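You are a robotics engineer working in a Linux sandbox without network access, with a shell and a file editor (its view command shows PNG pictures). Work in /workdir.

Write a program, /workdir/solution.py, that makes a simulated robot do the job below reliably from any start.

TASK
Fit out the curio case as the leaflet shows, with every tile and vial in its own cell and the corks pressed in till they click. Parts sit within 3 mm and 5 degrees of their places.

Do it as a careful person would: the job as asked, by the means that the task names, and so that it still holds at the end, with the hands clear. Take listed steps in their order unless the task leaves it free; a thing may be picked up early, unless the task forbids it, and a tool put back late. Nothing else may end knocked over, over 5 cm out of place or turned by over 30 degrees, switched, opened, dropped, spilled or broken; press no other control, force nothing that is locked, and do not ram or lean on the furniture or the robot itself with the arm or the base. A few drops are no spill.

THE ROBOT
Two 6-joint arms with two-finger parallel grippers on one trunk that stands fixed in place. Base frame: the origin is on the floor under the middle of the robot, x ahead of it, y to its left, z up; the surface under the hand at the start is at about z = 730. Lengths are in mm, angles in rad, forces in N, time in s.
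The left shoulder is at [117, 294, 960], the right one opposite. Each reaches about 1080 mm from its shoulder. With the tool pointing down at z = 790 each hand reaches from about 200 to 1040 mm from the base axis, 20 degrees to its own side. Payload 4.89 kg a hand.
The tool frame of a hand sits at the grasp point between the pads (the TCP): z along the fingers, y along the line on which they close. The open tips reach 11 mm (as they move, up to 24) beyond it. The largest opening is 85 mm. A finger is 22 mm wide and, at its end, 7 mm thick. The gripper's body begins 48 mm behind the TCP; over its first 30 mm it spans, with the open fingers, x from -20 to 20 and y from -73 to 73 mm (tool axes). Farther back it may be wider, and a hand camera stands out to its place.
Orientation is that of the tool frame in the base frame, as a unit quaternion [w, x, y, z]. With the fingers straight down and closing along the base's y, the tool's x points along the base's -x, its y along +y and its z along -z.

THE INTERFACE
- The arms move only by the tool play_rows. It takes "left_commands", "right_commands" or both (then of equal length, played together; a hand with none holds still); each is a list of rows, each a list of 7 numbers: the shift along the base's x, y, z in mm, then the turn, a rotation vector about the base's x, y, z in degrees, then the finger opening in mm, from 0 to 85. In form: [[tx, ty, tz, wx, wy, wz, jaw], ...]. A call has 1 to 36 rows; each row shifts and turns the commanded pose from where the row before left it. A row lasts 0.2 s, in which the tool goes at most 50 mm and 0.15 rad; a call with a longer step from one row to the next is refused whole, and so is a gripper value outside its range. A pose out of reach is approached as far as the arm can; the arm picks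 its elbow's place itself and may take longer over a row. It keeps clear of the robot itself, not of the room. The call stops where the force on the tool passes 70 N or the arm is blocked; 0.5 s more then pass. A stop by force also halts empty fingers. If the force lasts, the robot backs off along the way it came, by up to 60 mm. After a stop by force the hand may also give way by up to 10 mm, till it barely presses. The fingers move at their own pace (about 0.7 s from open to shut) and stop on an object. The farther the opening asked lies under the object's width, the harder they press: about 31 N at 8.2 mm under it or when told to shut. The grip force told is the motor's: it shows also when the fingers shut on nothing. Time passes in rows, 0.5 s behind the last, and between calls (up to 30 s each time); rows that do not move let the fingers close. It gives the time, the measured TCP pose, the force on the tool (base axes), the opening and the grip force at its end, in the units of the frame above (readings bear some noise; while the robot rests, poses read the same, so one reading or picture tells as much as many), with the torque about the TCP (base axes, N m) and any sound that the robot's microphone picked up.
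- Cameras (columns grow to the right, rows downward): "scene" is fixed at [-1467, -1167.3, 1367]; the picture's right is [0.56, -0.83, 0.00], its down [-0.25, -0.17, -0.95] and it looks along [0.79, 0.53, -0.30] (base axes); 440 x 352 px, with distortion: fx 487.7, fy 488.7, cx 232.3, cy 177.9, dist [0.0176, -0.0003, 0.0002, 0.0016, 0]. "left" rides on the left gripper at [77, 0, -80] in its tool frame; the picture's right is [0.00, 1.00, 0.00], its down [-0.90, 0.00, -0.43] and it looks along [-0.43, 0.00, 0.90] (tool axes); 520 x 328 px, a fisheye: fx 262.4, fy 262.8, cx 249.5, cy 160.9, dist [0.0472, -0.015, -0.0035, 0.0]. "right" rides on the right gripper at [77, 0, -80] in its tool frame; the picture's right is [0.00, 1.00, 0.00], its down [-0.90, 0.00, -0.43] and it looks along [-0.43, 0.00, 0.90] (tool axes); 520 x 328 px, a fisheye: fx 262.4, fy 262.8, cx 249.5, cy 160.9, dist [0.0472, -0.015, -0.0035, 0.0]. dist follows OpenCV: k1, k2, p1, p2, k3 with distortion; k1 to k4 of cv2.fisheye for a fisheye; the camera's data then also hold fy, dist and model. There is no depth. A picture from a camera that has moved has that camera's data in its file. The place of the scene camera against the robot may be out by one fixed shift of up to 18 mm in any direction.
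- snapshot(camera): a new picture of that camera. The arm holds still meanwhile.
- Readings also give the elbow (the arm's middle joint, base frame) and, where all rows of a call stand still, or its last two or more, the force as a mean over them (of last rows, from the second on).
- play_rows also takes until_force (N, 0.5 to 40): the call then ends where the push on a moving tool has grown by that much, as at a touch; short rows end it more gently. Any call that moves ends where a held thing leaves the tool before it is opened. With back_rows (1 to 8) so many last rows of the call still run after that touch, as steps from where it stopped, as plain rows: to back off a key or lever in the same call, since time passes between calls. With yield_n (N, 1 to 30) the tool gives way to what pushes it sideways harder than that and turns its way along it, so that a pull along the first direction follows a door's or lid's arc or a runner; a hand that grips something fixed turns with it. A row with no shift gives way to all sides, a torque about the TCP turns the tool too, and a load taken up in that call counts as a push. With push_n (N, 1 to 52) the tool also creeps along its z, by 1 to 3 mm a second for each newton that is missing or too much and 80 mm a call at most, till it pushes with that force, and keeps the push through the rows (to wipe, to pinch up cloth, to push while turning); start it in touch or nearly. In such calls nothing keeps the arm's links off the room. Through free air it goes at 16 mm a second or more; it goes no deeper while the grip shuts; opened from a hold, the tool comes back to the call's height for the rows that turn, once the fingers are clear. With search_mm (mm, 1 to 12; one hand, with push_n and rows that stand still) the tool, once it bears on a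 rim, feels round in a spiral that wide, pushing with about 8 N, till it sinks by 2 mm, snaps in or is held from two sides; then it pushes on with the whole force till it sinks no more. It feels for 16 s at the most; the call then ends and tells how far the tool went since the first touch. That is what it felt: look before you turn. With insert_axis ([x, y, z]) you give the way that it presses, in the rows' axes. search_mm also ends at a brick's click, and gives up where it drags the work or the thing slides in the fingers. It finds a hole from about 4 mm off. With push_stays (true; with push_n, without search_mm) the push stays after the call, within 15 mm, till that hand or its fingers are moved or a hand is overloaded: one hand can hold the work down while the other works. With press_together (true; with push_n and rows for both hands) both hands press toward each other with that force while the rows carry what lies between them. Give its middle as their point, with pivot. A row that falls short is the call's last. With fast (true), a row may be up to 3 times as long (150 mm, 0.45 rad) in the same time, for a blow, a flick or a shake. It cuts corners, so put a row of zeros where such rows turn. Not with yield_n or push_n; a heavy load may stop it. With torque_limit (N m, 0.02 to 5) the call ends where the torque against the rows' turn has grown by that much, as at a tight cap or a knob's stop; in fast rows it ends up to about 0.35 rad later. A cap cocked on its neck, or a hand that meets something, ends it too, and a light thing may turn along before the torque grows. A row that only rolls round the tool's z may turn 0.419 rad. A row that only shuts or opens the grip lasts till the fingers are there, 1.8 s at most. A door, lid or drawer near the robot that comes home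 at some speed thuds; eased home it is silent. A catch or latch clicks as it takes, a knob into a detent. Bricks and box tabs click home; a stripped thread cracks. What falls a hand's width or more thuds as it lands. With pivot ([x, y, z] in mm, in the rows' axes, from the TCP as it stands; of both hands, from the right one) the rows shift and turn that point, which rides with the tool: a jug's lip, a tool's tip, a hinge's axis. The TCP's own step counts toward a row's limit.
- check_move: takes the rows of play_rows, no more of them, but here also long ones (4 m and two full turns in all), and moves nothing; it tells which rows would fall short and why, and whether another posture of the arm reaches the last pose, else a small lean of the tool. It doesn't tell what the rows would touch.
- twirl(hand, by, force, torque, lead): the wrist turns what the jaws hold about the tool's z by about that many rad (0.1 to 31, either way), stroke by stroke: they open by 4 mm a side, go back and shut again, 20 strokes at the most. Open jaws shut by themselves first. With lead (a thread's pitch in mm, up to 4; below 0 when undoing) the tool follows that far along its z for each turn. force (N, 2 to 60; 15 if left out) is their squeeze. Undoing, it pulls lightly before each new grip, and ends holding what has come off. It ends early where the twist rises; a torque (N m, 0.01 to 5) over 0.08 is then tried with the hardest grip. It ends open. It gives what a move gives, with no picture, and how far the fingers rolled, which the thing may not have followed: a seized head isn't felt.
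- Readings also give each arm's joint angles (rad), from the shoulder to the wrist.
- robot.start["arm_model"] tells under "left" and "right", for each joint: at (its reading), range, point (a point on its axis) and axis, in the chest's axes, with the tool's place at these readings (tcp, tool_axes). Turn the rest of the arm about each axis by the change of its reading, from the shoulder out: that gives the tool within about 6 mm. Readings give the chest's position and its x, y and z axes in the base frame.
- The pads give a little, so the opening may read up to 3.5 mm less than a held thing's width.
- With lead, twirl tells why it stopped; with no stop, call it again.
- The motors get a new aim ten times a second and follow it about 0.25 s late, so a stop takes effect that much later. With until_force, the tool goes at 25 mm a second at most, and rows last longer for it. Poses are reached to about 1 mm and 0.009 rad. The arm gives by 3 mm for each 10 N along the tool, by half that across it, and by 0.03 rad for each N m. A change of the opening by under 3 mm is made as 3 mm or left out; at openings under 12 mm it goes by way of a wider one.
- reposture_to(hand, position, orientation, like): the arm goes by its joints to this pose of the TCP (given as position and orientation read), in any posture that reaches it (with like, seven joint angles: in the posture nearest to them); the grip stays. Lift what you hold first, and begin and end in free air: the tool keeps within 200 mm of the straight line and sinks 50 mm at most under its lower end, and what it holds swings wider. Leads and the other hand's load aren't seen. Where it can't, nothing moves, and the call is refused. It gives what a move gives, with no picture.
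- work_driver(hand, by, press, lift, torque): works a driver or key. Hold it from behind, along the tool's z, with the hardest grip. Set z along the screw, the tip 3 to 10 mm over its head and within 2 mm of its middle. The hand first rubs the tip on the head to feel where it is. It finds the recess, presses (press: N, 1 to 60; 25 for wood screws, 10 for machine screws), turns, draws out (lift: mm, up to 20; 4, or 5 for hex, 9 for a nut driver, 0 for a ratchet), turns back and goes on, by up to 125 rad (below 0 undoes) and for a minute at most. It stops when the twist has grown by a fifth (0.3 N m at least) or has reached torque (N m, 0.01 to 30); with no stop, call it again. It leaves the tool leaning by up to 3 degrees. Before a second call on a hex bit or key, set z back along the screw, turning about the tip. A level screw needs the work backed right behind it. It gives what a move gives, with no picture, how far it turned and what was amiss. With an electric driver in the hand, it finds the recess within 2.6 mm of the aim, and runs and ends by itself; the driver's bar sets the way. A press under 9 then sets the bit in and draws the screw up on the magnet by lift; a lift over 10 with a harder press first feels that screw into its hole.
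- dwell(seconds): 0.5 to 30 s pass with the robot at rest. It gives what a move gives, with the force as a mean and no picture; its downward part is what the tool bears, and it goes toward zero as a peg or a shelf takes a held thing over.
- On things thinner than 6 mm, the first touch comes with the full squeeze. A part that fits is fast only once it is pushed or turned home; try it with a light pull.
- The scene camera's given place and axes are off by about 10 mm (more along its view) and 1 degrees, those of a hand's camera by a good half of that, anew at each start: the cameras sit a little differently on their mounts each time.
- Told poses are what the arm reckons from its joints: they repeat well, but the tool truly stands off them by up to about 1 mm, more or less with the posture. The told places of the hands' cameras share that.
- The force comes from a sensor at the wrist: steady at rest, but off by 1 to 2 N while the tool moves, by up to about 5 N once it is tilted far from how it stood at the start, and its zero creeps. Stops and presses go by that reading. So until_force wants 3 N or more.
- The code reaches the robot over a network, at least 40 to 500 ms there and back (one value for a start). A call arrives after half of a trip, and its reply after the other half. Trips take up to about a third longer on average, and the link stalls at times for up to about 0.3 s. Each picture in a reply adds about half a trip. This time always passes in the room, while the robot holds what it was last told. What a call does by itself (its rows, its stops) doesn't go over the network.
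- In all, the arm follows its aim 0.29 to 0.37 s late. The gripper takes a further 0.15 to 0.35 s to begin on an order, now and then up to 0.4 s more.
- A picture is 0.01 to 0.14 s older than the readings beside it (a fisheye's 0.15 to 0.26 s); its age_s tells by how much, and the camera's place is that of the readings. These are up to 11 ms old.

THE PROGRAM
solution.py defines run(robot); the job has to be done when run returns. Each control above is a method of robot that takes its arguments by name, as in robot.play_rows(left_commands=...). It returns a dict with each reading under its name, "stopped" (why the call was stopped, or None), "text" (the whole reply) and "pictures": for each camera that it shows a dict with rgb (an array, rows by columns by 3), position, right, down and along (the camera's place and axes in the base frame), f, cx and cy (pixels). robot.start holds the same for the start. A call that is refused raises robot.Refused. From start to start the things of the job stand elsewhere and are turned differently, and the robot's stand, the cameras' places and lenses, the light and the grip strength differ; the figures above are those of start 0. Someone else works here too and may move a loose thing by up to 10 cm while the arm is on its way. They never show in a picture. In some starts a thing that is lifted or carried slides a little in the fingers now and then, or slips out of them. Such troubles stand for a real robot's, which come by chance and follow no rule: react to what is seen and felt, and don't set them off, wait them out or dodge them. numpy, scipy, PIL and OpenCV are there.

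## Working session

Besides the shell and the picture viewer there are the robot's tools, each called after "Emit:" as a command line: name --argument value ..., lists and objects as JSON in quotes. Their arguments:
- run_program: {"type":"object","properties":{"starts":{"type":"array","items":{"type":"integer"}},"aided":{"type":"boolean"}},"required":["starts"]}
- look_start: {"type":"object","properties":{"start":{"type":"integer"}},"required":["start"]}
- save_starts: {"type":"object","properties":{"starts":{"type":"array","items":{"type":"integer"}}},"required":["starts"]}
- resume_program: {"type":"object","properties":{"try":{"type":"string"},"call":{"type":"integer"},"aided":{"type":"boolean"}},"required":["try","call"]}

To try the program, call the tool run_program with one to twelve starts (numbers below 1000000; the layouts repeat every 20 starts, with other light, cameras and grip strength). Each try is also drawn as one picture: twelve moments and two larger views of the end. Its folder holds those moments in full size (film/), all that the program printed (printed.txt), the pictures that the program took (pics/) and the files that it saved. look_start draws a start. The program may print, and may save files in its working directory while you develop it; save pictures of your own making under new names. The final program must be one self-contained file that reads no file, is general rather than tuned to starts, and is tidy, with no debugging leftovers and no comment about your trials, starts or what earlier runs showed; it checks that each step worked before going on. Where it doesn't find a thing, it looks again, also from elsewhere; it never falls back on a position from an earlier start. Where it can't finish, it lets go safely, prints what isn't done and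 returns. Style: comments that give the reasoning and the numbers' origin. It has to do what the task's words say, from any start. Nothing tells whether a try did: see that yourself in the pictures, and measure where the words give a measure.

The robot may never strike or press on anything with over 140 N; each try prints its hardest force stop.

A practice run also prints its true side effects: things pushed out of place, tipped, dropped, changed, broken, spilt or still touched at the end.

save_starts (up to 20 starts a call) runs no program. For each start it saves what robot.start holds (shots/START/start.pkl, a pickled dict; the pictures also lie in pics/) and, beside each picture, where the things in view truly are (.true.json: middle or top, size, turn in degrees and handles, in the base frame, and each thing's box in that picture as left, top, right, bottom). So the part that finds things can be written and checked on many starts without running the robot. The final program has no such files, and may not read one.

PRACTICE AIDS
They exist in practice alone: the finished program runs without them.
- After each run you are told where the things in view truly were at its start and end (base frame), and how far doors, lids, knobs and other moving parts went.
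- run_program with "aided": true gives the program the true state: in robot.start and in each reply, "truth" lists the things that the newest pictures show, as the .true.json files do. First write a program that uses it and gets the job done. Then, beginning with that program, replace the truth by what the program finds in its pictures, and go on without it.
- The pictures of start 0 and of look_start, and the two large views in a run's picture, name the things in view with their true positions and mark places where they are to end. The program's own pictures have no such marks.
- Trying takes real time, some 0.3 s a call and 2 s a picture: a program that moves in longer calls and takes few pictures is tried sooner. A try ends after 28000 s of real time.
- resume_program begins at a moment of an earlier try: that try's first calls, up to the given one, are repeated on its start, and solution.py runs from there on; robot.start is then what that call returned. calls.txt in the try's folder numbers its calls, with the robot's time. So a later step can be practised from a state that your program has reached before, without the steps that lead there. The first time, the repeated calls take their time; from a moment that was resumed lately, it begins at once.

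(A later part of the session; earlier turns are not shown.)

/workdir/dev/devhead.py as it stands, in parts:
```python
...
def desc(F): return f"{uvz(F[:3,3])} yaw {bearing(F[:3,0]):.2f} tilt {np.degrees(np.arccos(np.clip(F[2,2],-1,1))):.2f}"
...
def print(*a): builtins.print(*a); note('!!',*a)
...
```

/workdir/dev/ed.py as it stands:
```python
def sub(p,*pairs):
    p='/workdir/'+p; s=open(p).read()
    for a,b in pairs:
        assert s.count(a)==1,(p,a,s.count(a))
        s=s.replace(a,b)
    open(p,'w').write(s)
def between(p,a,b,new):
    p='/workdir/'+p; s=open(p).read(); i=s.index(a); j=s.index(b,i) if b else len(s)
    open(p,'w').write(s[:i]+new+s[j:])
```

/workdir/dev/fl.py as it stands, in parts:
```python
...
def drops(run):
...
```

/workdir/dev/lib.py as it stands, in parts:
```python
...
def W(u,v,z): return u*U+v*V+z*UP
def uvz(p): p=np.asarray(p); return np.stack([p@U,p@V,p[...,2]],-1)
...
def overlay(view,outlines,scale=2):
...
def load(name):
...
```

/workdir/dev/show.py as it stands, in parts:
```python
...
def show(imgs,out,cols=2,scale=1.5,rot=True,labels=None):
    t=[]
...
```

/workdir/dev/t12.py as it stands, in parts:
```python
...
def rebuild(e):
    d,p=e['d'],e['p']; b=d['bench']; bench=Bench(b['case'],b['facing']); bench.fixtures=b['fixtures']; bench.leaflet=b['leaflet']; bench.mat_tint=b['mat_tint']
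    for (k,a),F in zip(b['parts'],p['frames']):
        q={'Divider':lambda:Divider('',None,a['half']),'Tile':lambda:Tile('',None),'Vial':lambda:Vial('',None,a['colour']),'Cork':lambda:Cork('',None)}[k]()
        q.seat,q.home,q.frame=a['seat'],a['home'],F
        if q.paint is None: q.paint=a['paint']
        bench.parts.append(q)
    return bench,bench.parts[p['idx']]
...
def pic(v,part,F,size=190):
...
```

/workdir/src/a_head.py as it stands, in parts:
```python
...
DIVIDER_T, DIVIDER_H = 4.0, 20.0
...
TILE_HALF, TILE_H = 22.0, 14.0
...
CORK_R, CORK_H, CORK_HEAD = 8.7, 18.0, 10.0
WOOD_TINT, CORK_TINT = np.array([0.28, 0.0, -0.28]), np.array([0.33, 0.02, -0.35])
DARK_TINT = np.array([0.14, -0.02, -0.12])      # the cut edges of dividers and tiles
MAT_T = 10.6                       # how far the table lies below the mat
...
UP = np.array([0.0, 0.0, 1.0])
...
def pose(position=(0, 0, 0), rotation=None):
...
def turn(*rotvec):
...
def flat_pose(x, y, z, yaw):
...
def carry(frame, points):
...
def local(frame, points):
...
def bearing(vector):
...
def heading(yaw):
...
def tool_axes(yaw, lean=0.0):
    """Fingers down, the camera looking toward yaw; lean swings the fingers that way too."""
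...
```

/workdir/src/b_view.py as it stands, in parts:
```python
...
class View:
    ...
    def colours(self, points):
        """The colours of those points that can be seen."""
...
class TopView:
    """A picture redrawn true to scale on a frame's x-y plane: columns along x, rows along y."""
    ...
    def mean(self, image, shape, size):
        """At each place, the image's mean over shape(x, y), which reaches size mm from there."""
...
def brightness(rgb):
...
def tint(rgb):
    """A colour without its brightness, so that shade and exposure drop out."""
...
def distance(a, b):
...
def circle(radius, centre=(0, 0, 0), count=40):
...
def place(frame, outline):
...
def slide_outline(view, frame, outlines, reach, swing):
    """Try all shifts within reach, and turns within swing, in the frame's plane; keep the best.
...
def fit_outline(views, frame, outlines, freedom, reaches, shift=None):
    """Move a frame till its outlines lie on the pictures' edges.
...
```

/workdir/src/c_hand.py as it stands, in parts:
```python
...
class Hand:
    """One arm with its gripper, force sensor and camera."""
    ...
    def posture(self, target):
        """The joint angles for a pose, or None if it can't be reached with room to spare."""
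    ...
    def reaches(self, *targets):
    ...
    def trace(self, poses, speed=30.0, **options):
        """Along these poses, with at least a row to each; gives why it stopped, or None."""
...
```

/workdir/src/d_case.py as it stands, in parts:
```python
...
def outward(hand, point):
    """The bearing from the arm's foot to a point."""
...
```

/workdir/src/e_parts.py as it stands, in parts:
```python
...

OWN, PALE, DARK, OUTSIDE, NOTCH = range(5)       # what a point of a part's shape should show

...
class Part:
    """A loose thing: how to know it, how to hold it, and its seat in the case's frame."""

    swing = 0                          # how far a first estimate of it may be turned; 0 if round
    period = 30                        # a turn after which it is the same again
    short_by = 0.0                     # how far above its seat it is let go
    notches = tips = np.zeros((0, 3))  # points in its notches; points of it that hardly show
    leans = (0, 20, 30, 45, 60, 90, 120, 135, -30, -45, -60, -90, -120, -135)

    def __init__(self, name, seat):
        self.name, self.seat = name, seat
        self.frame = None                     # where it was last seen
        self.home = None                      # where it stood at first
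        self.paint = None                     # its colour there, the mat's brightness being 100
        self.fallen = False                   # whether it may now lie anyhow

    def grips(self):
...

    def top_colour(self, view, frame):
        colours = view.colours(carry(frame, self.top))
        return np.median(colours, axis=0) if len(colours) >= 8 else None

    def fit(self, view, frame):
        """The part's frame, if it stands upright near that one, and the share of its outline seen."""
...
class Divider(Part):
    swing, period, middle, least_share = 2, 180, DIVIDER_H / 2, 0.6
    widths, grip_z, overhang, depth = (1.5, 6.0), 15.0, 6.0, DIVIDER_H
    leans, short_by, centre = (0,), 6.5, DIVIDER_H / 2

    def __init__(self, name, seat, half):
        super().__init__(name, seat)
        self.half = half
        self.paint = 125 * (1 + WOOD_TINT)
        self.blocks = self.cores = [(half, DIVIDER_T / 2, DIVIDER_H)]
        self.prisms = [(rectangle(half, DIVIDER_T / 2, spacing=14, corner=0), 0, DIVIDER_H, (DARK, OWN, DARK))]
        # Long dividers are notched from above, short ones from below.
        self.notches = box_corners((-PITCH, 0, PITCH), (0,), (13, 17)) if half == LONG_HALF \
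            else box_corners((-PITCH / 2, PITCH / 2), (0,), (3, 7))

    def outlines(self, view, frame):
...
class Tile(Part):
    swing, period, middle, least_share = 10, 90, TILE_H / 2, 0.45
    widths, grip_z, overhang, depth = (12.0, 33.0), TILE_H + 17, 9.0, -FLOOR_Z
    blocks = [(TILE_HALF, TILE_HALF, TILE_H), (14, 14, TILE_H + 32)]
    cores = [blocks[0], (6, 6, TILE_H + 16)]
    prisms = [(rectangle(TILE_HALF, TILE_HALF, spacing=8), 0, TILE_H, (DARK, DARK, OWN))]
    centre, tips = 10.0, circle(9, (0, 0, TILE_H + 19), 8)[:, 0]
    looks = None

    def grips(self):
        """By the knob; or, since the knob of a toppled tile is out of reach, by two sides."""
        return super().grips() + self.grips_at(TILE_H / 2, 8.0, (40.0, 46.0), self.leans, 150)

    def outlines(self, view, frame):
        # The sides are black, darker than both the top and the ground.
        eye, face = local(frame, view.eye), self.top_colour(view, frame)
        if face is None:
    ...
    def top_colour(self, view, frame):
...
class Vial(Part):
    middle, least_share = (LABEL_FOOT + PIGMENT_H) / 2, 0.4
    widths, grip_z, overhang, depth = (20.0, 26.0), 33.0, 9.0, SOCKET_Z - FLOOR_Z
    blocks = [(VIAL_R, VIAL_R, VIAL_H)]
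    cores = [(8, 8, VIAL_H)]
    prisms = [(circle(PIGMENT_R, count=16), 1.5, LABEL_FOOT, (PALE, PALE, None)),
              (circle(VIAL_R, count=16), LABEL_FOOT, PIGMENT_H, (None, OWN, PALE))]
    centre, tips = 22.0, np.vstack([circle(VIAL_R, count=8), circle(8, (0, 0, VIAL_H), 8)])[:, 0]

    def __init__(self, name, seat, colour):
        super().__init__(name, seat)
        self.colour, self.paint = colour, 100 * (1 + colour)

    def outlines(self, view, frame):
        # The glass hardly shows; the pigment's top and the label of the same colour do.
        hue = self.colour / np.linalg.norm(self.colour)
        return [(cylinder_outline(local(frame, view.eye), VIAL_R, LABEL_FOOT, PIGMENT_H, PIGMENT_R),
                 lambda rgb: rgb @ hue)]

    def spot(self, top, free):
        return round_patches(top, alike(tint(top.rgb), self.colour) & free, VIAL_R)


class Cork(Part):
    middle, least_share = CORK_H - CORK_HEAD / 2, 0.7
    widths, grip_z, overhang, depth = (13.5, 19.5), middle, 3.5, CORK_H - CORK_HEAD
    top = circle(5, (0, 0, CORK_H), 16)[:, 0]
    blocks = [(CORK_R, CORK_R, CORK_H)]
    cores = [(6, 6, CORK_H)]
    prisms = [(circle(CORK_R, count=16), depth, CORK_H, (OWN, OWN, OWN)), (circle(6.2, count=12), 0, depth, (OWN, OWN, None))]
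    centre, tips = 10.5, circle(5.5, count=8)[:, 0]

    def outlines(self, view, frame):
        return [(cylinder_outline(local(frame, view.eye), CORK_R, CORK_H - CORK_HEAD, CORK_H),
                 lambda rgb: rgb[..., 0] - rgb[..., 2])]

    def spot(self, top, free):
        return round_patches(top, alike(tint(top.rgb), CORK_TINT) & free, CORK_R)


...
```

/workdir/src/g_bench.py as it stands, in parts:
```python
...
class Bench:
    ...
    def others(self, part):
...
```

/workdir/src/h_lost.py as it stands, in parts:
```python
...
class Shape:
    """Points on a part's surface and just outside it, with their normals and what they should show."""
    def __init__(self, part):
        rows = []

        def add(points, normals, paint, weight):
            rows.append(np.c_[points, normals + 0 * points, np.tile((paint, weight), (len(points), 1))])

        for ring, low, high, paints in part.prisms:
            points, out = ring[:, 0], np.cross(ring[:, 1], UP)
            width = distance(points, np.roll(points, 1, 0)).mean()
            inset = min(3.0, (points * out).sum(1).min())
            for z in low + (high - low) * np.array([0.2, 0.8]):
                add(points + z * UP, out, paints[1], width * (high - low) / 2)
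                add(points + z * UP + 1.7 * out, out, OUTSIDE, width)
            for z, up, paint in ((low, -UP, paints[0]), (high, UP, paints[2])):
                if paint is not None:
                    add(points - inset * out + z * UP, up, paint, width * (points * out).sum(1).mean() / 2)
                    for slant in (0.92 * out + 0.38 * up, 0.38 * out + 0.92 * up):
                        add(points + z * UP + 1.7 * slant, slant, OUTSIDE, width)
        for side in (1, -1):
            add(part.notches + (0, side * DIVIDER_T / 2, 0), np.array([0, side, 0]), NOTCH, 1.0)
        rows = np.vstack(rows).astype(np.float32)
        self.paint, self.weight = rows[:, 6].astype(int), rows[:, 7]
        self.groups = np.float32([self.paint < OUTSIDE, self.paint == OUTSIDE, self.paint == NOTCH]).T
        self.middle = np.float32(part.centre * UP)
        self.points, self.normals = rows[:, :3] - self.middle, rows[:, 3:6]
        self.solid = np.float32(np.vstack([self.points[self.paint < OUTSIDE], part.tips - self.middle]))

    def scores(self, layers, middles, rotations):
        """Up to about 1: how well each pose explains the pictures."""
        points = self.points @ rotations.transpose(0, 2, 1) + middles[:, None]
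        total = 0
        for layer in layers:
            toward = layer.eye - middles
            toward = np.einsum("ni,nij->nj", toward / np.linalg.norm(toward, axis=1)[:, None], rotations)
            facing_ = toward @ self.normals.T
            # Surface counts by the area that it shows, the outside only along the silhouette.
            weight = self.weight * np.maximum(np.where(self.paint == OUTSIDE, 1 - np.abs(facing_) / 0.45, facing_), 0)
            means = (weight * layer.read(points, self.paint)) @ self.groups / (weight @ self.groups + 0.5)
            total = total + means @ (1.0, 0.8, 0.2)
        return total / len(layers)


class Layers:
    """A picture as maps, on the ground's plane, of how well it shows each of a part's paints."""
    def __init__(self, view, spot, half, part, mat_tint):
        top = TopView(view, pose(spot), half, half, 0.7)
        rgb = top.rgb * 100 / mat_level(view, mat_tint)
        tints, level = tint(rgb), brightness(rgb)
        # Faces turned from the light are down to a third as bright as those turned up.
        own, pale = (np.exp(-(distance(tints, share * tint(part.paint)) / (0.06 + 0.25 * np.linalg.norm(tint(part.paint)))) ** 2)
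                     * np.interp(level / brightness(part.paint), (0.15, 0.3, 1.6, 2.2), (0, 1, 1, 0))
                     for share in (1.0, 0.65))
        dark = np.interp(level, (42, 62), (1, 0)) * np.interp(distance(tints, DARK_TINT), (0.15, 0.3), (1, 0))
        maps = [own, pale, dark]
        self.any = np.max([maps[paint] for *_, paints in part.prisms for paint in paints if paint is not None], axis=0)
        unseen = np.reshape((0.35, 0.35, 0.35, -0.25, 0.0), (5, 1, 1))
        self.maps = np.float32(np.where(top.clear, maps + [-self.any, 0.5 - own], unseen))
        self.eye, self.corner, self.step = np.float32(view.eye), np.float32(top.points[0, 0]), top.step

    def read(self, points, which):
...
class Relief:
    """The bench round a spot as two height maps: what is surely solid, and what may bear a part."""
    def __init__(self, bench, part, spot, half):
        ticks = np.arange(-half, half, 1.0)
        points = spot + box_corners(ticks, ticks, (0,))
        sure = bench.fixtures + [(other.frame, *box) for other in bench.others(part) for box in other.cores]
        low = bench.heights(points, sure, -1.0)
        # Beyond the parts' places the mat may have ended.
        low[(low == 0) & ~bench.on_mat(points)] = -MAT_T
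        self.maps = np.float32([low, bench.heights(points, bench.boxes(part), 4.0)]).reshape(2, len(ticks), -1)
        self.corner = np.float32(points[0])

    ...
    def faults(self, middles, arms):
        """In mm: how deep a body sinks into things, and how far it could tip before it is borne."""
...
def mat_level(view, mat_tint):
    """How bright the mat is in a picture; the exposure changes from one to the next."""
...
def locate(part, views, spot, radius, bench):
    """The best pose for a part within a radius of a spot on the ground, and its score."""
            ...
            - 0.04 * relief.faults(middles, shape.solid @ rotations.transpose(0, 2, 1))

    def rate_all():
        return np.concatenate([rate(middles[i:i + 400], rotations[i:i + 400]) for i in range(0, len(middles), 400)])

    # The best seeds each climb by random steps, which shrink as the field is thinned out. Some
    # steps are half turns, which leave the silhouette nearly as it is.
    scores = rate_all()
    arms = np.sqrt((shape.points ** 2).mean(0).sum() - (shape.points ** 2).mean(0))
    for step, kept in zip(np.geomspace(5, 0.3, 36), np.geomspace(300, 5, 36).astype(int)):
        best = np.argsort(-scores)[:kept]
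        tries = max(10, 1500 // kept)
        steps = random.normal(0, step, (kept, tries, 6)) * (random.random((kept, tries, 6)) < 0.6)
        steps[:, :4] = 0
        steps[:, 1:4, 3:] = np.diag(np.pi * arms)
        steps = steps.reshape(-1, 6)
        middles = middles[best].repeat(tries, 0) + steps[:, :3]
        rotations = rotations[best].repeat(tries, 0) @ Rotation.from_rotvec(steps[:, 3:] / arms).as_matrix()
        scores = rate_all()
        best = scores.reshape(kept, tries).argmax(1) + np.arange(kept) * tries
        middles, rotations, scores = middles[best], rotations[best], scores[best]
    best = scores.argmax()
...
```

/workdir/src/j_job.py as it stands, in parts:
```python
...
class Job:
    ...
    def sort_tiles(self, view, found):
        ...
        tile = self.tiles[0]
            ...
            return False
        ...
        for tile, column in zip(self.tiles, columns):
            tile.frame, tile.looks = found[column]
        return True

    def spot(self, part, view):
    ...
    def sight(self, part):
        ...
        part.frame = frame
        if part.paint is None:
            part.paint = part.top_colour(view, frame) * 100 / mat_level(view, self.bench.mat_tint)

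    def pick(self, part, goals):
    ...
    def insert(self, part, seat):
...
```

```bash
cd /workdir/dev; cat > t15.py <<'E'
from t12 import *
ims=[]
for run,i in (('022_start4',89),('022_start9',86),('022_start8',82),('022_start4',75)):
    e=[e for e in drops(run) if e['i']==i][0]; bench,part=rebuild(e)
    spot=np.r_[e['p']['frame'][:2,3],bench.ground]
    F,sc=locate(part,e['views'],spot,110,bench); print(run,i,desc(F),sc,part.paint,tint(part.paint))
    G=F@pose((0,0,26.5),turn(180,0,0))@pose((0,0,-26.5)) if i==89 else F
    sh=Shape(part); L=[Layers(v,spot,180,part,bench.mat_tint) for v in e['views']]; R=Relief(bench,part,spot,150)
    m,r=np.float32([carry(G,sh.middle)]),np.float32([G[:3,:3]])
    print(sh.scores(L,m,r),R.faults(m,sh.solid@r.transpose(0,2,1)))
    for v in e['views'][:5]:
        k=100/mat_level(v,bench.mat_tint); e_=local(G,v.eye); e_[2]=0; e_/=np.linalg.norm(e_)
        s=''
        for zs in (np.arange(4,15,1.),np.arange(20,33,1.)):
            c=k*np.vstack([v.colours(carry(G,11*(turn(0,0,a)@e_)+zs[:,None]*UP)) for a in (-40,-20,0,20,40)]); t=tint(part.paint)
            if len(c): s+=f' lev {np.median(brightness(c)):.0f} sat {np.median(tint(c)@t/(t@t)):.2f} |'
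        print('   ',s)
E
OMP_NUM_THREADS=1 python3 t15.py
```

```text
022_start4 89 [318.58 641.92 752.31] yaw 76.48 tilt 87.94 0.4714479923248291 [181.06  64.29  54.65] [ 0.78 -0.34 -0.44]
[0.7] [14.73]
     lev 107 sat 0.60 | lev 98 sat 0.97 |
     lev 90 sat 0.55 | lev 75 sat 0.95 |
     lev 90 sat 0.51 | lev 73 sat 0.99 |
     lev 89 sat 0.58 | lev 81 sat 0.95 |
     lev 86 sat 0.51 | lev 75 sat 0.93 |
022_start9 86 [378.85 664.18 753.83] yaw -82.51 tilt 95.35 0.7763555267453194 [182.93  62.59  54.47] [ 0.8  -0.36 -0.44]
[0.77] [0.]
     lev 96 sat 0.60 | lev 88 sat 1.00 |
     lev 87 sat 0.58 | lev 74 sat 1.01 |
     lev 90 sat 0.54 | lev 71 sat 1.01 |
     lev 91 sat 0.49 | lev 77 sat 0.97 |
     lev 84 sat 0.53 | lev 74 sat 0.98 |
022_start8 82 [159.31 973.43 742.33] yaw -55.28 tilt 89.38 0.6435351848602295 [ 65.25  94.93 139.82] [-0.33 -0.05  0.38]
[0.64] [0.]
     lev 101 sat 0.59 | lev 86 sat 1.08 |
     lev 99 sat 0.60 | lev 88 sat 1.06 |
     lev 122 sat 0.66 |
     lev 102 sat 0.45 | lev 86 sat 1.03 |
     lev 112 sat 0.64 | lev 99 sat 1.08 |
022_start4 75 [126.53 747.53 752.91] yaw -85.86 tilt 89.77 0.8084900176525116 [148.09 113.31  38.59] [ 0.46  0.13 -0.59]
[0.8] [0.]
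     lev 129 sat 0.81 | lev 129 sat 1.04 |
     lev 126 sat 0.74 | lev 129 sat 1.06 |
     lev 113 sat 0.69 | lev 101 sat 1.08 |
     lev 112 sat 0.75 | lev 108 sat 1.06 |
     lev 121 sat 0.80 | lev 122 sat 1.06 |
```

```bash
cd /workdir/dev; cp -r ../src /workdir/dev/src_022; cat > e1.py <<'E'
from ed import *
sub('src/a_head.py',
("WOOD_TINT, CORK_TINT = np.array([0.28, 0.0, -0.28]), np.array([0.33, 0.02, -0.35])\nDARK_TINT = np.array([0.14, -0.02, -0.12])      # the cut edges of dividers and tiles",
 "WOOD_TINT, CORK_TINT = np.array([0.30, 0.0, -0.30]), np.array([0.34, 0.02, -0.36])\nDARK_TINT = np.array([0.17, -0.02, -0.15])     # the cut edges of dividers and tiles"))
sub('src/e_parts.py',
("OWN, PALE, DARK, OUTSIDE, NOTCH = range(5) ","OWN, PALE, DARK, OUTSIDE, MARK = range(5)  "),
("    notches = tips = np.zeros((0, 3))  # points in its notches; points of it that hardly show\n",
 "    marks = tips = np.zeros((0, 3))    # points that tell its top from its foot; points that hardly show\n"),
("""    def __init__(self, name, seat):
        self.name, self.seat = name, seat
        self.frame = None                     # where it was last seen
        self.home = None                      # where it stood at first
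        self.paint = None                     # its colour there, the mat's brightness being 100
        self.fallen = False                   # whether it may now lie anyhow
""","""    paint = mark_paint = None          # its colour and that of its marks, the mat's brightness being 100

    def __init__(self, name, seat):
        self.name, self.seat = name, seat
        self.frame = None                     # where it was last seen
        self.home = None                      # where it stood at first
        self.fallen = False                   # whether it may now lie anyhow
        self.done = False
"""),
("""    def top_colour(self, view, frame):
        colours = view.colours(carry(frame, self.top))
        return np.median(colours, axis=0) if len(colours) >= 8 else None

""",""),
("    leans, short_by, centre = (0,), 6.5, DIVIDER_H / 2\n","    leans, short_by, centre, paint = (0,), 6.5, DIVIDER_H / 2, 95 * (1 + WOOD_TINT)\n"),
("        self.paint = 125 * (1 + WOOD_TINT)\n",""),
("self.notches = box","self.marks = box"),
("    centre, tips = 10.0, circle(9, (0, 0, TILE_H + 19), 8)[:, 0]\n","    centre, tips = 10.0, circle(9, (0, 0, TILE_H + 19), 8)[:, 0]\n    marks = circle(4, (0, 0, TILE_H + 15), 6)[:, 0]\n"),
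("    centre, tips = 22.0, np.vstack","    centre, tips = 19.0, np.vstack"),
("    top = circle(5, (0, 0, CORK_H), 16)[:, 0]\n","    paint = 105 * (1 + CORK_TINT)\n"),
)
sub('src/h_lost.py',
("""        for side in (1, -1):
            add(part.notches + (0, side * DIVIDER_T / 2, 0), np.array([0, side, 0]), NOTCH, 1.0)
""","""        for normal in (-UP, UP) if isinstance(part, Tile) else ():
            add(part.marks, normal, MARK, 1.0)
        for yaw in (0, 90, 180, 270) if isinstance(part, Tile) else (90, 270):
            add(part.marks, heading(yaw), MARK, 1.0)
"""),
("self.paint == NOTCH","self.paint == MARK"),
("""        # Faces turned from the light are down to a third as bright as those turned up.
        own, pale = (np.exp(-(distance(tints, share * tint(part.paint)) / (0.06 + 0.25 * np.linalg.norm(tint(part.paint)))) ** 2)
                     * np.interp(level / brightness(part.paint), (0.15, 0.3, 1.6, 2.2), (0, 1, 1, 0))
                     for share in (1.0, 0.65))
        dark = np.interp(level, (42, 62), (1, 0)) * np.interp(distance(tints, DARK_TINT), (0.15, 0.3), (1, 0))
        maps = [own, pale, dark]
""","""
        def like(paint, strength=1.0):
            # Faces turned from the light are down to a third as bright as those turned up.
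            astray = distance(tints, strength * tint(paint)) / (0.06 + 0.22 * np.linalg.norm(tint(paint)))
            return np.exp(-astray ** 2.5) * np.interp(level / brightness(paint), (0.15, 0.3, 1.6, 2.2), (0, 1, 1, 0))

        dark = np.interp(level, (60, 80), (1, 0)) * np.interp(distance(tints, DARK_TINT), (0.12, 0.22), (1, 0))
        maps = [like(part.paint), like(part.paint, 0.62), dark]
        marks = 1 - maps[OWN] if part.mark_paint is None else like(part.mark_paint)
"""),
("maps + [-self.any, 0.5 - own]","maps + [-self.any, marks - 0.5]"),
("""        sure = bench.fixtures + [(other.frame, *box) for other in bench.others(part) for box in other.cores]
""","""        # A loose vial or cork may have been knocked aside; but one cork must not pass for another.
        sure = bench.fixtures + [(other.frame, *box) for other in bench.others(part) for box in other.cores
                                 if other.done or other.swing or type(other) is type(part)]
"""),
)
sub('src/j_job.py',
("            tile.frame, tile.looks = found[column]\n","            tile.frame, tile.looks = found[column]\n            tile.paint, tile.mark_paint = tile.looks\n"),
("""        if part.paint is None:
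            part.paint = part.top_colour(view, frame) * 100 / mat_level(view, self.bench.mat_tint)
""",""))
sub('dev/t12.py',
("        if q.paint is None: q.paint=a['paint']\n","        if k=='Tile': q.paint,q.mark_paint=a['looks']\n        q.done=F is not None and distance(F[:3,3],(b['case']@q.seat)[:3,3])<5\n"),
("part.notches","part.marks"))
E
python3 e1.py; OMP_NUM_THREADS=1 python3 t12.py D T 4:89 7:96 4:96 3:93 4:103 9:93
```

```text
1:24 D sc 0.74 z -0 tilt 1 true 0 err [-1.  0. -1.] 6.9s
1:31 D sc 0.72 z 15 tilt 69 true 79 err [-2.  2.  0.] 6.9s
1:38 D sc 0.53 z 15 tilt 73 true 80 err [-1.  1. -1.] 7.6s
6:20 D sc 0.61 z 33 tilt 171 true 9 err [-13. -12.  -4.] 9.7s
7:21 D sc 0.61 z 17 tilt 84 10.4s
2:38 T sc 0.48 z 24 tilt 4 true 0 err [-1.  1. -1.] 6.5s
2:45 T sc 0.58 z 25 tilt 1 true 0 err [0. 2. 1.] 6.9s
2:52 T sc 0.81 z 26 tilt 117 true 118 err [ 0.  2. -1.] 6.5s
2:59 T sc 0.61 z 24 tilt 115 true 118 err [-0.  2. -1.] 6.4s
2:66 T sc 0.64 z 25 tilt 119 true 118 err [-0.  1. -2.] 6.4s
2:73 T sc 0.78 z 30 tilt 133 true 132 err [-1.  1. -2.] 6.3s
6:110 T sc 0.53 z 15 tilt 31 true 31 err [-0.  1. -2.] 6.9s
6:117 T sc 0.53 z 6 tilt 10 true 8 err [-1.  1.  1.] 6.5s
6:124 T sc 0.64 z 29 tilt 116 true 117 err [-1.  2. -2.] 6.3s
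6:131 T sc 0.64 z 30 tilt 116 true 117 err [-1.  1. -1.] 6.3s
6:138 T sc 0.67 z 28 tilt 89 true 92 err [ 1.  1. -2.] 6.3s
6:145 T sc 0.57 z 28 tilt 89 true 92 err [-0.  1. -2.] 6.3s
7:61 T sc 0.77 z 21 tilt 79 true 80 err [-0.  1.  0.] 6.5s
7:68 T sc 0.68 z 1 tilt 4 true 0 err [ 0. -1.  1.] 6.3s
7:75 T sc 0.60 z 19 tilt 63 true 65 err [1. 1. 0.] 6.4s
7:82 T sc 0.61 z 3 tilt 9 true 0 err [-2. -1.  2.] 6.6s
7:89 T sc 0.70 z 1 tilt 2 true 0 err [-0. -1.  1.] 6.6s
4:89 V sc 0.77 z 13 tilt 93 true 90 err [-1. -0. -0.] 6.4s
7:96 V sc 0.50 z 28 tilt 76 6.4s
4:96 C sc 0.36 z 15 tilt 111 6.5s
3:93 C sc 0.70 z 4 tilt 22 6.4s
4:103 C sc 0.77 z 8 tilt 89 6.3s
9:93 C sc 0.80 z 8 tilt 85 6.2s
```

View /workdir/pics/v.png

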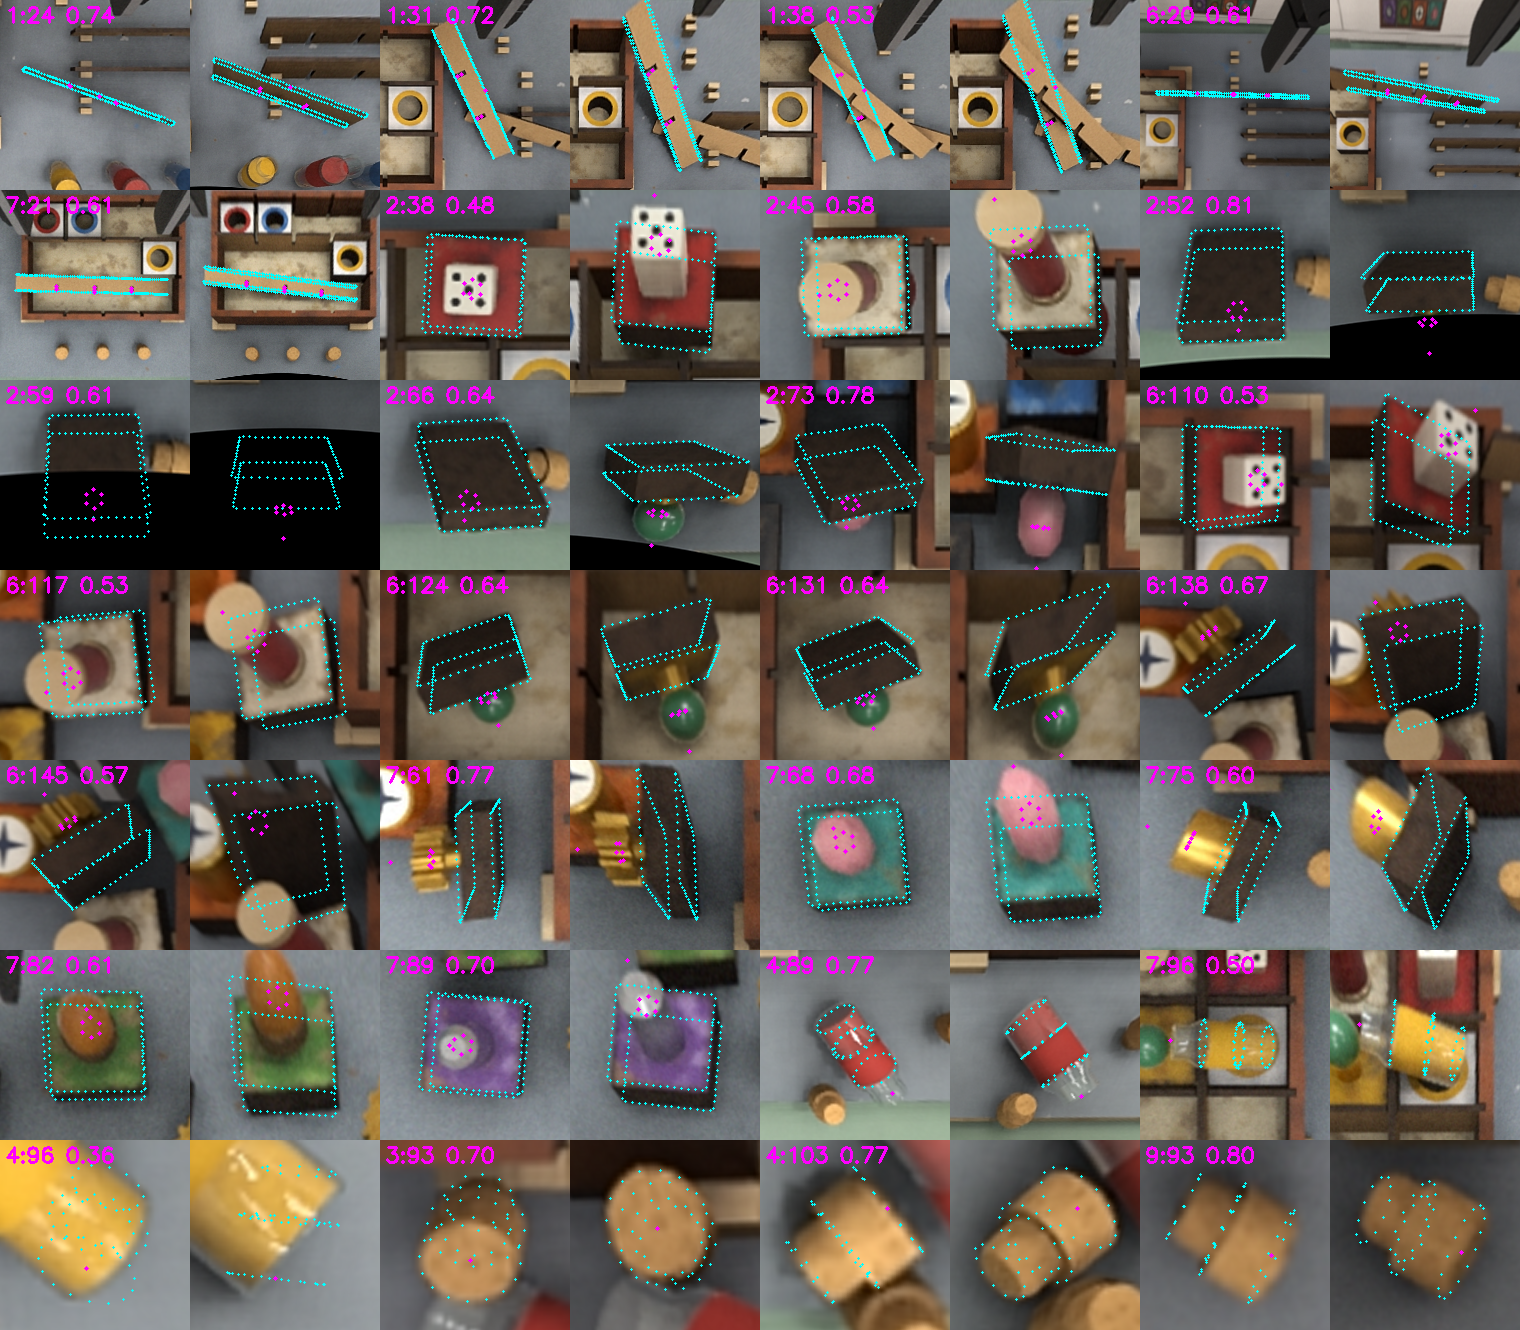

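```bash
cd /workdir/dev; cat > e2.py <<'E'
from ed import *
sub('src/h_lost.py',
("""    arms = np.sqrt((shape.points ** 2).mean(0).sum() - (shape.points ** 2).mean(0))
""","""    sizes = shape.points.std(0)
    arms = np.sqrt((sizes ** 2).sum() - sizes ** 2)
"""),
("""        middles = middles[best].repeat(tries, 0) + steps[:, :3]
        rotations = rotations[best].repeat(tries, 0) @ Rotation.from_rotvec(steps[:, 3:] / arms).as_matrix()
""","""        middles, rotations = middles[best].repeat(tries, 0), rotations[best].repeat(tries, 0)
        middles = middles + np.einsum("nij,nj->ni", rotations, steps[:, :3] * np.maximum(1, sizes / 12))
        rotations = rotations @ Rotation.from_rotvec(steps[:, 3:] / arms).as_matrix()
"""),
("means @ (1.0, 0.8, 0.2)","means @ (1.0, 0.8, 0.25)"))
E
python3 e2.py; OMP_NUM_THREADS=1 python3 t12.py D
```

```text
1:24 D sc 0.74 z -1 tilt 1 true 0 err [-1.  0. -1.] 6.8s
1:31 D sc 0.73 z 16 tilt 75 true 79 err [-1.  3.  0.] 7.0s
1:38 D sc 0.51 z 15 tilt 72 true 80 err [-1.  2. -0.] 7.0s
6:20 D sc 0.72 z 16 tilt 10 true 9 err [ 0.  1. -1.] 9.1s
7:21 D sc 0.62 z 17 tilt 86 9.3s
```

```bash
cd /workdir/dev; cat > t16.py <<'E'
from t12 import *
import copy
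def two(a):
    run,i,k=a; e=[e for e in drops(run) if e['i']==i][0]; bench,part=rebuild(e)
    F,sc=locate(part,e['views'],np.r_[e['p']['frame'][:2,3],bench.ground],110,bench); part.frame=F
    ghost=copy.copy(bench.parts[k]); ghost.frame=None
    F,sc=locate(ghost,e['views'],np.r_[e['p']['frame'][:2,3],bench.ground],110,bench)
    return f"{run[-1]}:{i} ghost {k} {type(ghost).__name__} sc {sc:.2f} {desc(F)}",np.hstack([pic(v,ghost,F) for v in e['views'][:2]]),f'{run[-1]}:{i} {k} {sc:.2f}'
if __name__=='__main__':
    from multiprocessing import Pool
    jobs=[('022_start'+r,i,k) for r,i in (('3',72),('7',61),('6',20),('2',38)) for k in (0,3,5,8,10,14,17)]
    out=Pool(2).map(two,jobs,1)
    for s,_,_ in out: print(s)
    show([o[1] for o in out],'/workdir/pics/v.png',cols=4,scale=1,rot=False,labels=[o[2] for o in out])
E
OMP_NUM_THREADS=1 python3 t16.py | cut -c1-100
```

```text
3:72 ghost 0 Divider sc 0.34 [228.52 842.52 784.63] yaw 134.83 tilt 177.19
3:72 ghost 3 Divider sc 0.39 [251.01 820.43 759.32] yaw 137.32 tilt 66.43
3:72 ghost 5 Tile sc 0.36 [287.09 824.95 790.4 ] yaw -176.27 tilt 94.61
3:72 ghost 8 Tile sc 0.35 [322.35 825.74 801.69] yaw 102.26 tilt 150.21
3:72 ghost 10 Tile sc 0.36 [204.03 768.04 803.9 ] yaw 140.12 tilt 162.10
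3:72 ghost 14 Vial sc 0.80 [153.15 733.78 754.58] yaw -90.11 tilt 94.34
3:72 ghost 17 Cork sc 0.48 [155.09 723.43 753.14] yaw -176.55 tilt 95.38
7:61 ghost 0 Divider sc 0.34 [281.89 786.37 806.55] yaw 44.36 tilt 171.06
7:61 ghost 3 Divider sc 0.36 [304.73 784.87 793.25] yaw -135.25 tilt 7.65
7:61 ghost 5 Tile sc 0.60 [417.18 762.82 762.01] yaw 42.36 tilt 79.19
7:61 ghost 8 Tile sc 0.61 [417.32 762.92 761.71] yaw -133.73 tilt 79.07
7:61 ghost 10 Tile sc 0.62 [417.25 762.89 761.67] yaw 137.66 tilt 79.13
7:61 ghost 14 Vial sc 0.35 [416.72 762.09 764.08] yaw 160.90 tilt 84.44
7:61 ghost 17 Cork sc 0.49 [342.04 692.72 768.16] yaw -179.80 tilt 133.44
6:20 ghost 0 Divider sc 0.46 [131.09 851.33 771.23] yaw -136.46 tilt 2.81
6:20 ghost 3 Divider sc 0.48 [158.32 851.26 790.86] yaw 43.62 tilt 179.26
6:20 ghost 5 Tile sc 0.36 [157.99 987.03 756.85] yaw -46.56 tilt 87.86
6:20 ghost 8 Tile sc 0.40 [147.35 979.29 763.  ] yaw 126.82 tilt 119.19
6:20 ghost 10 Tile sc 0.37 [147.57 979.17 763.2 ] yaw -133.94 tilt 119.28
6:20 ghost 14 Vial sc 0.19 [134.71 969.03 756.24] yaw 54.36 tilt 113.55
6:20 ghost 17 Cork sc 0.33 [229.13 852.47 782.09] yaw 134.22 tilt 103.69
2:38 ghost 0 Divider sc 0.31 [266.14 831.45 776.6 ] yaw 44.47 tilt 7.63
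2:38 ghost 3 Divider sc 0.36 [283.76 832.44 781.85] yaw 44.11 tilt 166.68
2:38 ghost 5 Tile sc 0.33 [226.18 776.11 788.55] yaw 130.83 tilt 158.30
2:38 ghost 8 Tile sc 0.32 [227.91 774.51 788.36] yaw 58.48 tilt 150.90
2:38 ghost 10 Tile sc 0.24 [319.88 848.41 783.79] yaw -137.98 tilt 64.50
2:38 ghost 14 Vial sc 0.16 [231.71 813.47 769.54] yaw 131.10 tilt 89.90
2:38 ghost 17 Cork sc 0.45 [328.26 823.32 765.61] yaw 31.15 tilt 108.10
```

```bash
cd /workdir/dev; cat > t17.py <<'E'
from lib import *
class R: pass
r=R(); r.start=pickle.load(open('/workdir/shots/1/start.pkl','rb'))
L,Rr=Hand(r,'left'),Hand(r,'right')
print(L.joint_range.T)
for z in (900,940):
  for v in (680,740,800,860):
    s=''
    for u in range(0,650,80):
        p=W(u,v,z); yaw=outward(L,p)
        o=[]
        for half in (76,101):
            T=pose(p-(half+2)*heading(yaw),tool_axes(yaw,90)); q=L.posture(T); o.append(q is not None and L.reaches(T@pose(-90*UP)))
        s+=f' {u}:'+''.join('L' if a else '-' for a in o)+('R' if Rr.reaches(pose(p+24*UP,tool_axes(yaw+180)),pose(p+100*UP,tool_axes(yaw+180))) else '-')
    print(z,v,s)
p=W(150,740,940); yaw=outward(L,p); T=pose(p-80*heading(yaw),tool_axes(yaw,90)); q=L.posture(T); print(q,yaw)
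def pts(h,joints):
    link=np.eye(4); out=[]
    for point, axis, angle in zip(h.joint_points, h.joint_axes, joints - h.joint_zero):
        out.append(carry(link, point)); R=cv2.Rodrigues(axis*angle)[0]; link=link@pose(point-R@point,R)
    return uvz(np.array(out)).round()
print(pts(L,q)); q=Rr.posture(pose(p+24*UP,tool_axes(yaw+180))); print(q); print(pts(Rr,q))
E
python3 t17.py
```

```text
[[-2.97 -1.66  0.    0.03 -1.15 -2.97 -3.05]
 [ 2.97  1.95  0.    2.86  4.76  2.97  3.05]]
900 680  0:LLR 80:LLR 160:LLR 240:LLR 320:LLR 400:LLR 480:LLR 560:LL- 640:LL-
900 740  0:LLR 80:LLR 160:LLR 240:LLR 320:LLR 400:LLR 480:LLR 560:LL- 640:LL-
900 800  0:LLR 80:LLR 160:LLR 240:LLR 320:LLR 400:LLR 480:LL- 560:LL- 640:LL-
900 860  0:--R 80:-LR 160:-LR 240:LLR 320:LLR 400:LLR 480:-L- 560:-L- 640:---
940 680  0:LLR 80:LLR 160:LLR 240:LLR 320:LLR 400:LLR 480:LLR 560:LL- 640:LL-
940 740  0:LLR 80:LLR 160:LLR 240:LLR 320:LLR 400:LLR 480:LLR 560:LL- 640:LL-
940 800  0:LLR 80:LLR 160:LLR 240:LLR 320:LLR 400:LLR 480:LL- 560:LL- 640:LL-
940 860  0:--R 80:-LR 160:-LR 240:LLR 320:LLR 400:LLR 480:LL- 560:-L- 640:---
[ 0.78  1.2   0.    1.14  3.91  1.38 -0.  ] -55.77243625690459
[[ 339. -255.  960.]
 [ 201. -254.  960.]
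 [ 201. -254.  960.]
 [ 335.  142. 1114.]
 [ 337.  422.  840.]
 [ 210.  423.  840.]
 [ 192.  522.  940.]]
[-0.23  0.23  0.    1.78  2.01  1.57 -2.4 ]
[[-254.  340.  960.]
 [-137.  267.  960.]
 [-137.  267.  960.]
 [-197.  420. 1373.]
 [ -11.  721. 1206.]
 [  97.  655. 1206.]
 [ 150.  740. 1106.]]
```

```bash
cd /workdir/dev; cat > t18.py <<'E'
from lib import *
ims=[];lab=[]
for run in ('021_start6','021_start4'):
    d=load(run)
    for i,(p,v) in enumerate(zip(d['pics'],d['views'])):
        if p['tag']=='conf' and p['kind'] in('Tile','Vial'):
            F=p['case']@p['seat']; c=carry(F,(14 if p['kind']=='Tile' else 25)*UP)
            t=TopView(v,flat_pose(*c,-135),45,45,.5); ims.append(t.rgb[::-1]*t.clear[::-1,:,None].clip(.3,1)); lab.append(i)
print(d['pics'][i].keys())
show(ims,'/workdir/pics/v.png',cols=8,scale=1,rot=False,labels=lab)
E
python3 t18.py; python3 - <<'E'
import pickle,sys
sys.path.insert(0,'/workdir/dev')
from show import show
out=[]
for r,ix in (('021_start2',(50,61)),('021_start3',(59,62)),('021_start5',(60,71))):
    p=pickle.load(open(f'/workdir/runs/{r}/log.pkl','rb'))['pics']
    out+=[p[i]['rgb'][40:300,110:390] for i in ix]
show(out,'/workdir/pics/w.png',cols=3,scale=1.6)
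E
```

```text
dict_keys(['position', 'right', 'down', 'along', 'f', 'cx', 'cy', 'fy', 'dist', 'model', 'age_s', 'rgb', 'tcp', 'R', 'gap', 'tag', 'm', 'truth', 't', 'part', 'kind', 'frame', 'seat', 'case', 'held', 'fallen', 'paint', 'idx', 'frames'])
```

View /workdir/pics/v.png

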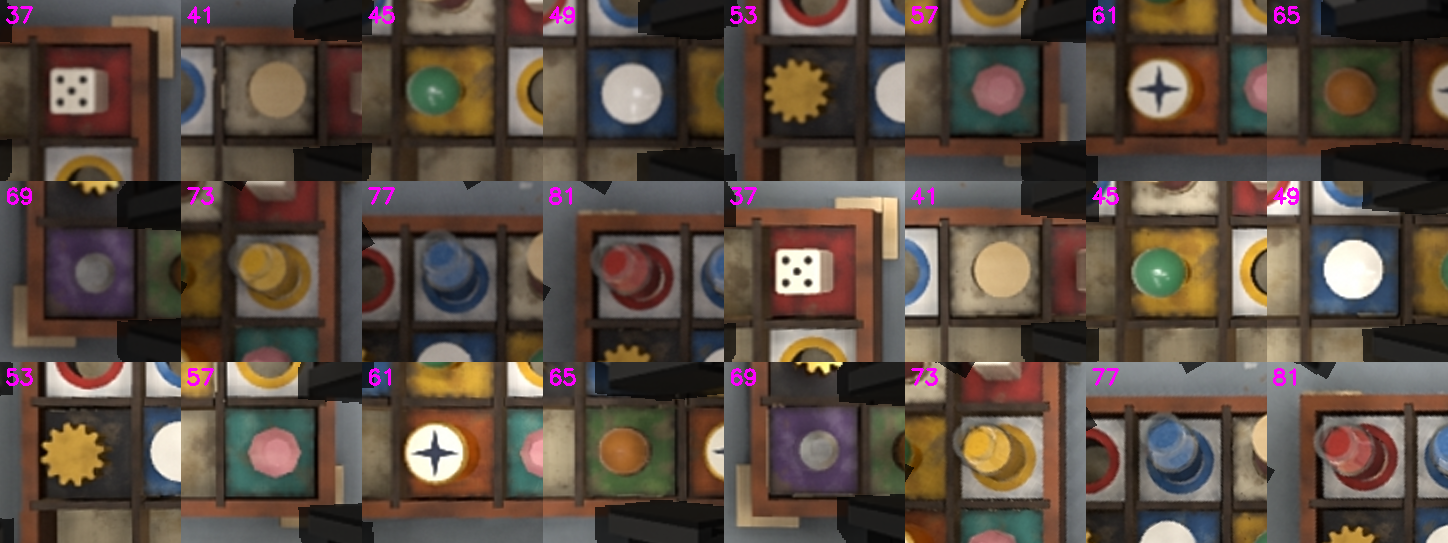

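View /workdir/pics/w.png

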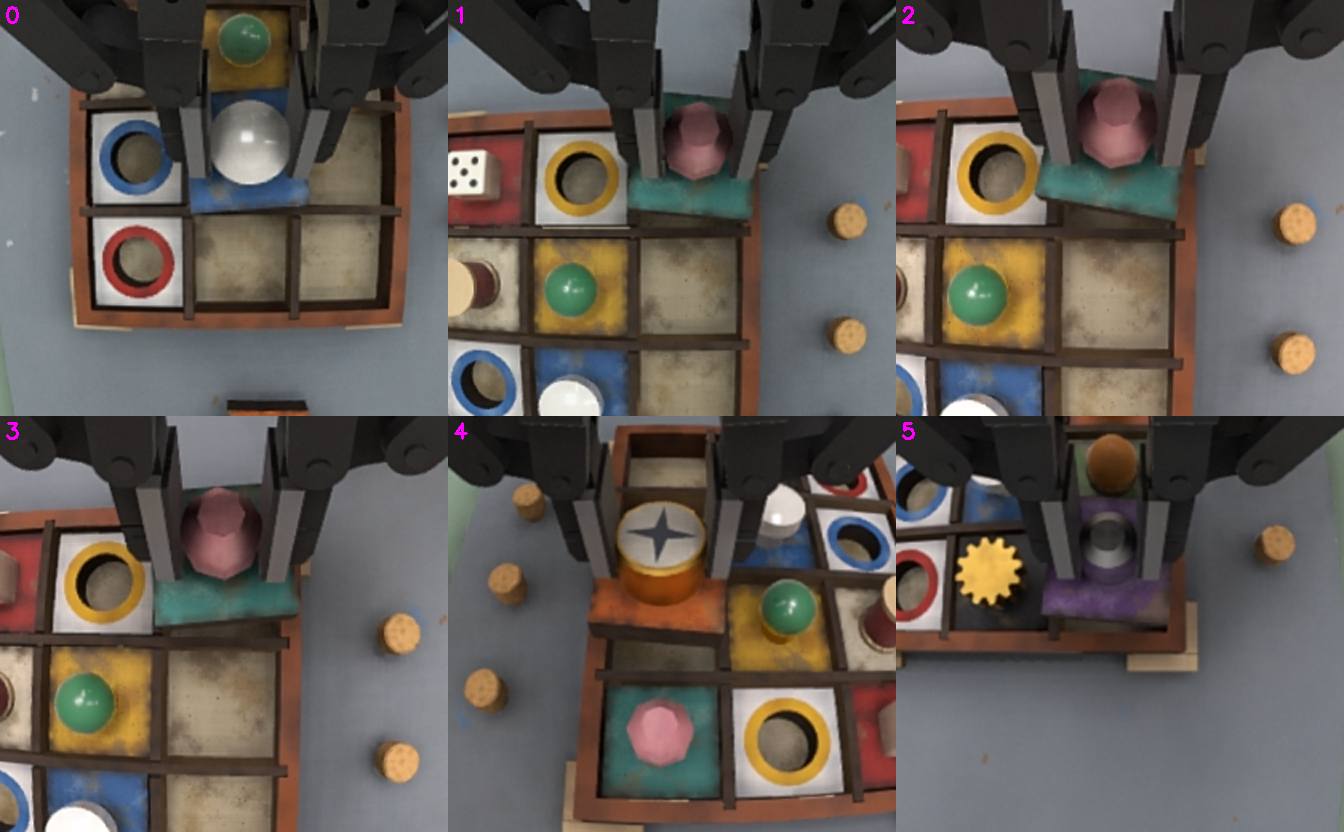

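```bash
cd /workdir/dev; cat > t19.py <<'E'
from lib import *
ims=[];lab=[]
for run in ('021_start2','021_start3','021_start4','021_start5','021_start6','022_start7'):
    d=load(run); tr=open(f'/workdir/runs/{run}/trace.txt').read().split('\n'); s=''
    for i,(p,v) in enumerate(zip(d['pics'],d['views'])):
        if p['tag']=='insert' and p['kind']=='Tile':
            k=[j for j,l in enumerate(tr) if l.strip()==f'look {i} insert'][0]; n=0
            for l in tr[k+1:]:
                if 'look' in l or '!!' in l: break
                n+='seat_tile' in l and 'HIT' in l
            part=Tile('',None); F=v.tool@p['held']
            G=slide_outline(v,F,part.outlines,3,10); G,share=fit_outline([v],G,part.outlines,(1,1,0,0,0,10),(2,1.2))
            D=np.linalg.inv(v.tool)@G; e=D[:3,3]-p['held'][:3,3]; yaw=bearing(local(pose((0,0,0),F[:3,:3]),G[:3,0]))
            s+=f" [{p['idx']} {e[0]:.1f} {e[1]:.1f} {yaw:.1f} s{share:.1f} n{n}]"
            if abs(yaw)>2.5 or share<.5 or abs(e[:2]).max()>1.0:
                ims.append(overlay(v,[place(G,o) for o,_ in part.outlines(v,G)],3)[270:690,480:1020]); lab.append(f"{run[-1]}:{p['idx']} n{n}")
    print(run,s)
show(ims[:24],'/workdir/pics/v.png',cols=6,scale=.5,labels=lab); print(len(ims))
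E
python3 t19.py
```

```text
021_start2  [5 0.1 0.4 -0.1 s0.5 n1] [6 0.2 0.0 -0.1 s0.7 n1] [7 0.2 0.6 -0.1 s0.7 n1] [8 0.3 0.4 4.6 s0.9 n9] [8 0.3 0.2 0.7 s0.8 n1] [9 0.0 0.1 0.3 s0.6 n1] [10 -0.6 0.1 -5.5 s0.7 n9] [10 -0.1 0.5 0.4 s0.8 n1] [11 0.4 0.4 0.1 s0.5 n1] [12 -0.4 0.4 -0.3 s0.5 n1] [13 0.0 -0.2 0.3 s0.7 n1]
021_start3  [5 0.0 -0.4 -0.4 s0.7 n1] [6 -0.2 0.3 -0.8 s0.7 n1] [7 -0.0 0.1 0.5 s0.7 n1] [8 0.2 0.5 0.7 s1.0 n1] [9 -0.4 0.1 -0.1 s0.7 n1] [10 -0.7 0.5 -9.5 s0.8 n9] [10 -0.7 0.3 5.9 s0.9 n9] [10 -0.8 0.1 -0.4 s0.8 n2] [11 0.0 -0.2 0.7 s0.6 n1] [12 0.2 1.4 0.9 s0.8 n1] [13 0.5 0.6 -2.8 s0.7 n6]
021_start4  [5 0.4 -0.3 0.2 s0.6 n1] [6 0.4 0.4 0.2 s0.8 n1] [7 0.2 0.0 0.1 s0.7 n1] [8 0.7 0.1 -0.5 s1.0 n1] [9 0.2 -0.0 0.1 s0.8 n1] [10 0.0 0.4 0.1 s0.8 n1] [11 -0.1 -0.1 0.1 s0.5 n1] [12 -0.0 0.5 1.2 s0.7 n1] [13 -0.1 0.2 0.1 s0.6 n1]
021_start5  [5 -0.2 -0.4 0.3 s0.6 n1] [6 -0.1 0.6 -0.7 s0.8 n1] [7 -0.2 -0.3 -0.0 s0.6 n1] [8 0.6 0.3 0.8 s1.0 n1] [9 -0.1 -0.5 -0.0 s0.7 n1] [10 0.1 0.3 0.3 s0.8 n1] [11 -0.0 0.1 -5.0 s0.6 n9] [11 0.0 1.0 0.4 s0.5 n1] [12 -0.1 -0.2 0.0 s0.8 n1] [13 0.5 -0.4 -5.3 s0.7 n9] [13 -0.5 0.2 -0.5 s0.8 n1]
021_start6  [5 -0.6 -0.2 0.0 s0.6 n1] [6 -0.1 0.3 -0.6 s0.6 n1] [7 -0.4 0.1 -0.2 s0.7 n1] [8 0.3 0.1 1.1 s1.0 n1] [9 -0.0 0.1 -0.1 s0.8 n1] [10 0.3 0.0 -0.1 s0.7 n1] [11 -0.3 -0.1 0.3 s0.5 n1] [12 0.0 0.6 0.5 s0.8 n1] [13 -0.2 -0.2 -0.0 s0.6 n1]
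022_start7  [5 -0.0 -0.2 -0.1 s0.7 n0] [6 0.0 0.3 -0.5 s0.7 n0] [7 -0.2 1.0 -1.1 s0.7 n0] [8 0.5 0.1 -0.2 s1.0 n0]
10
```

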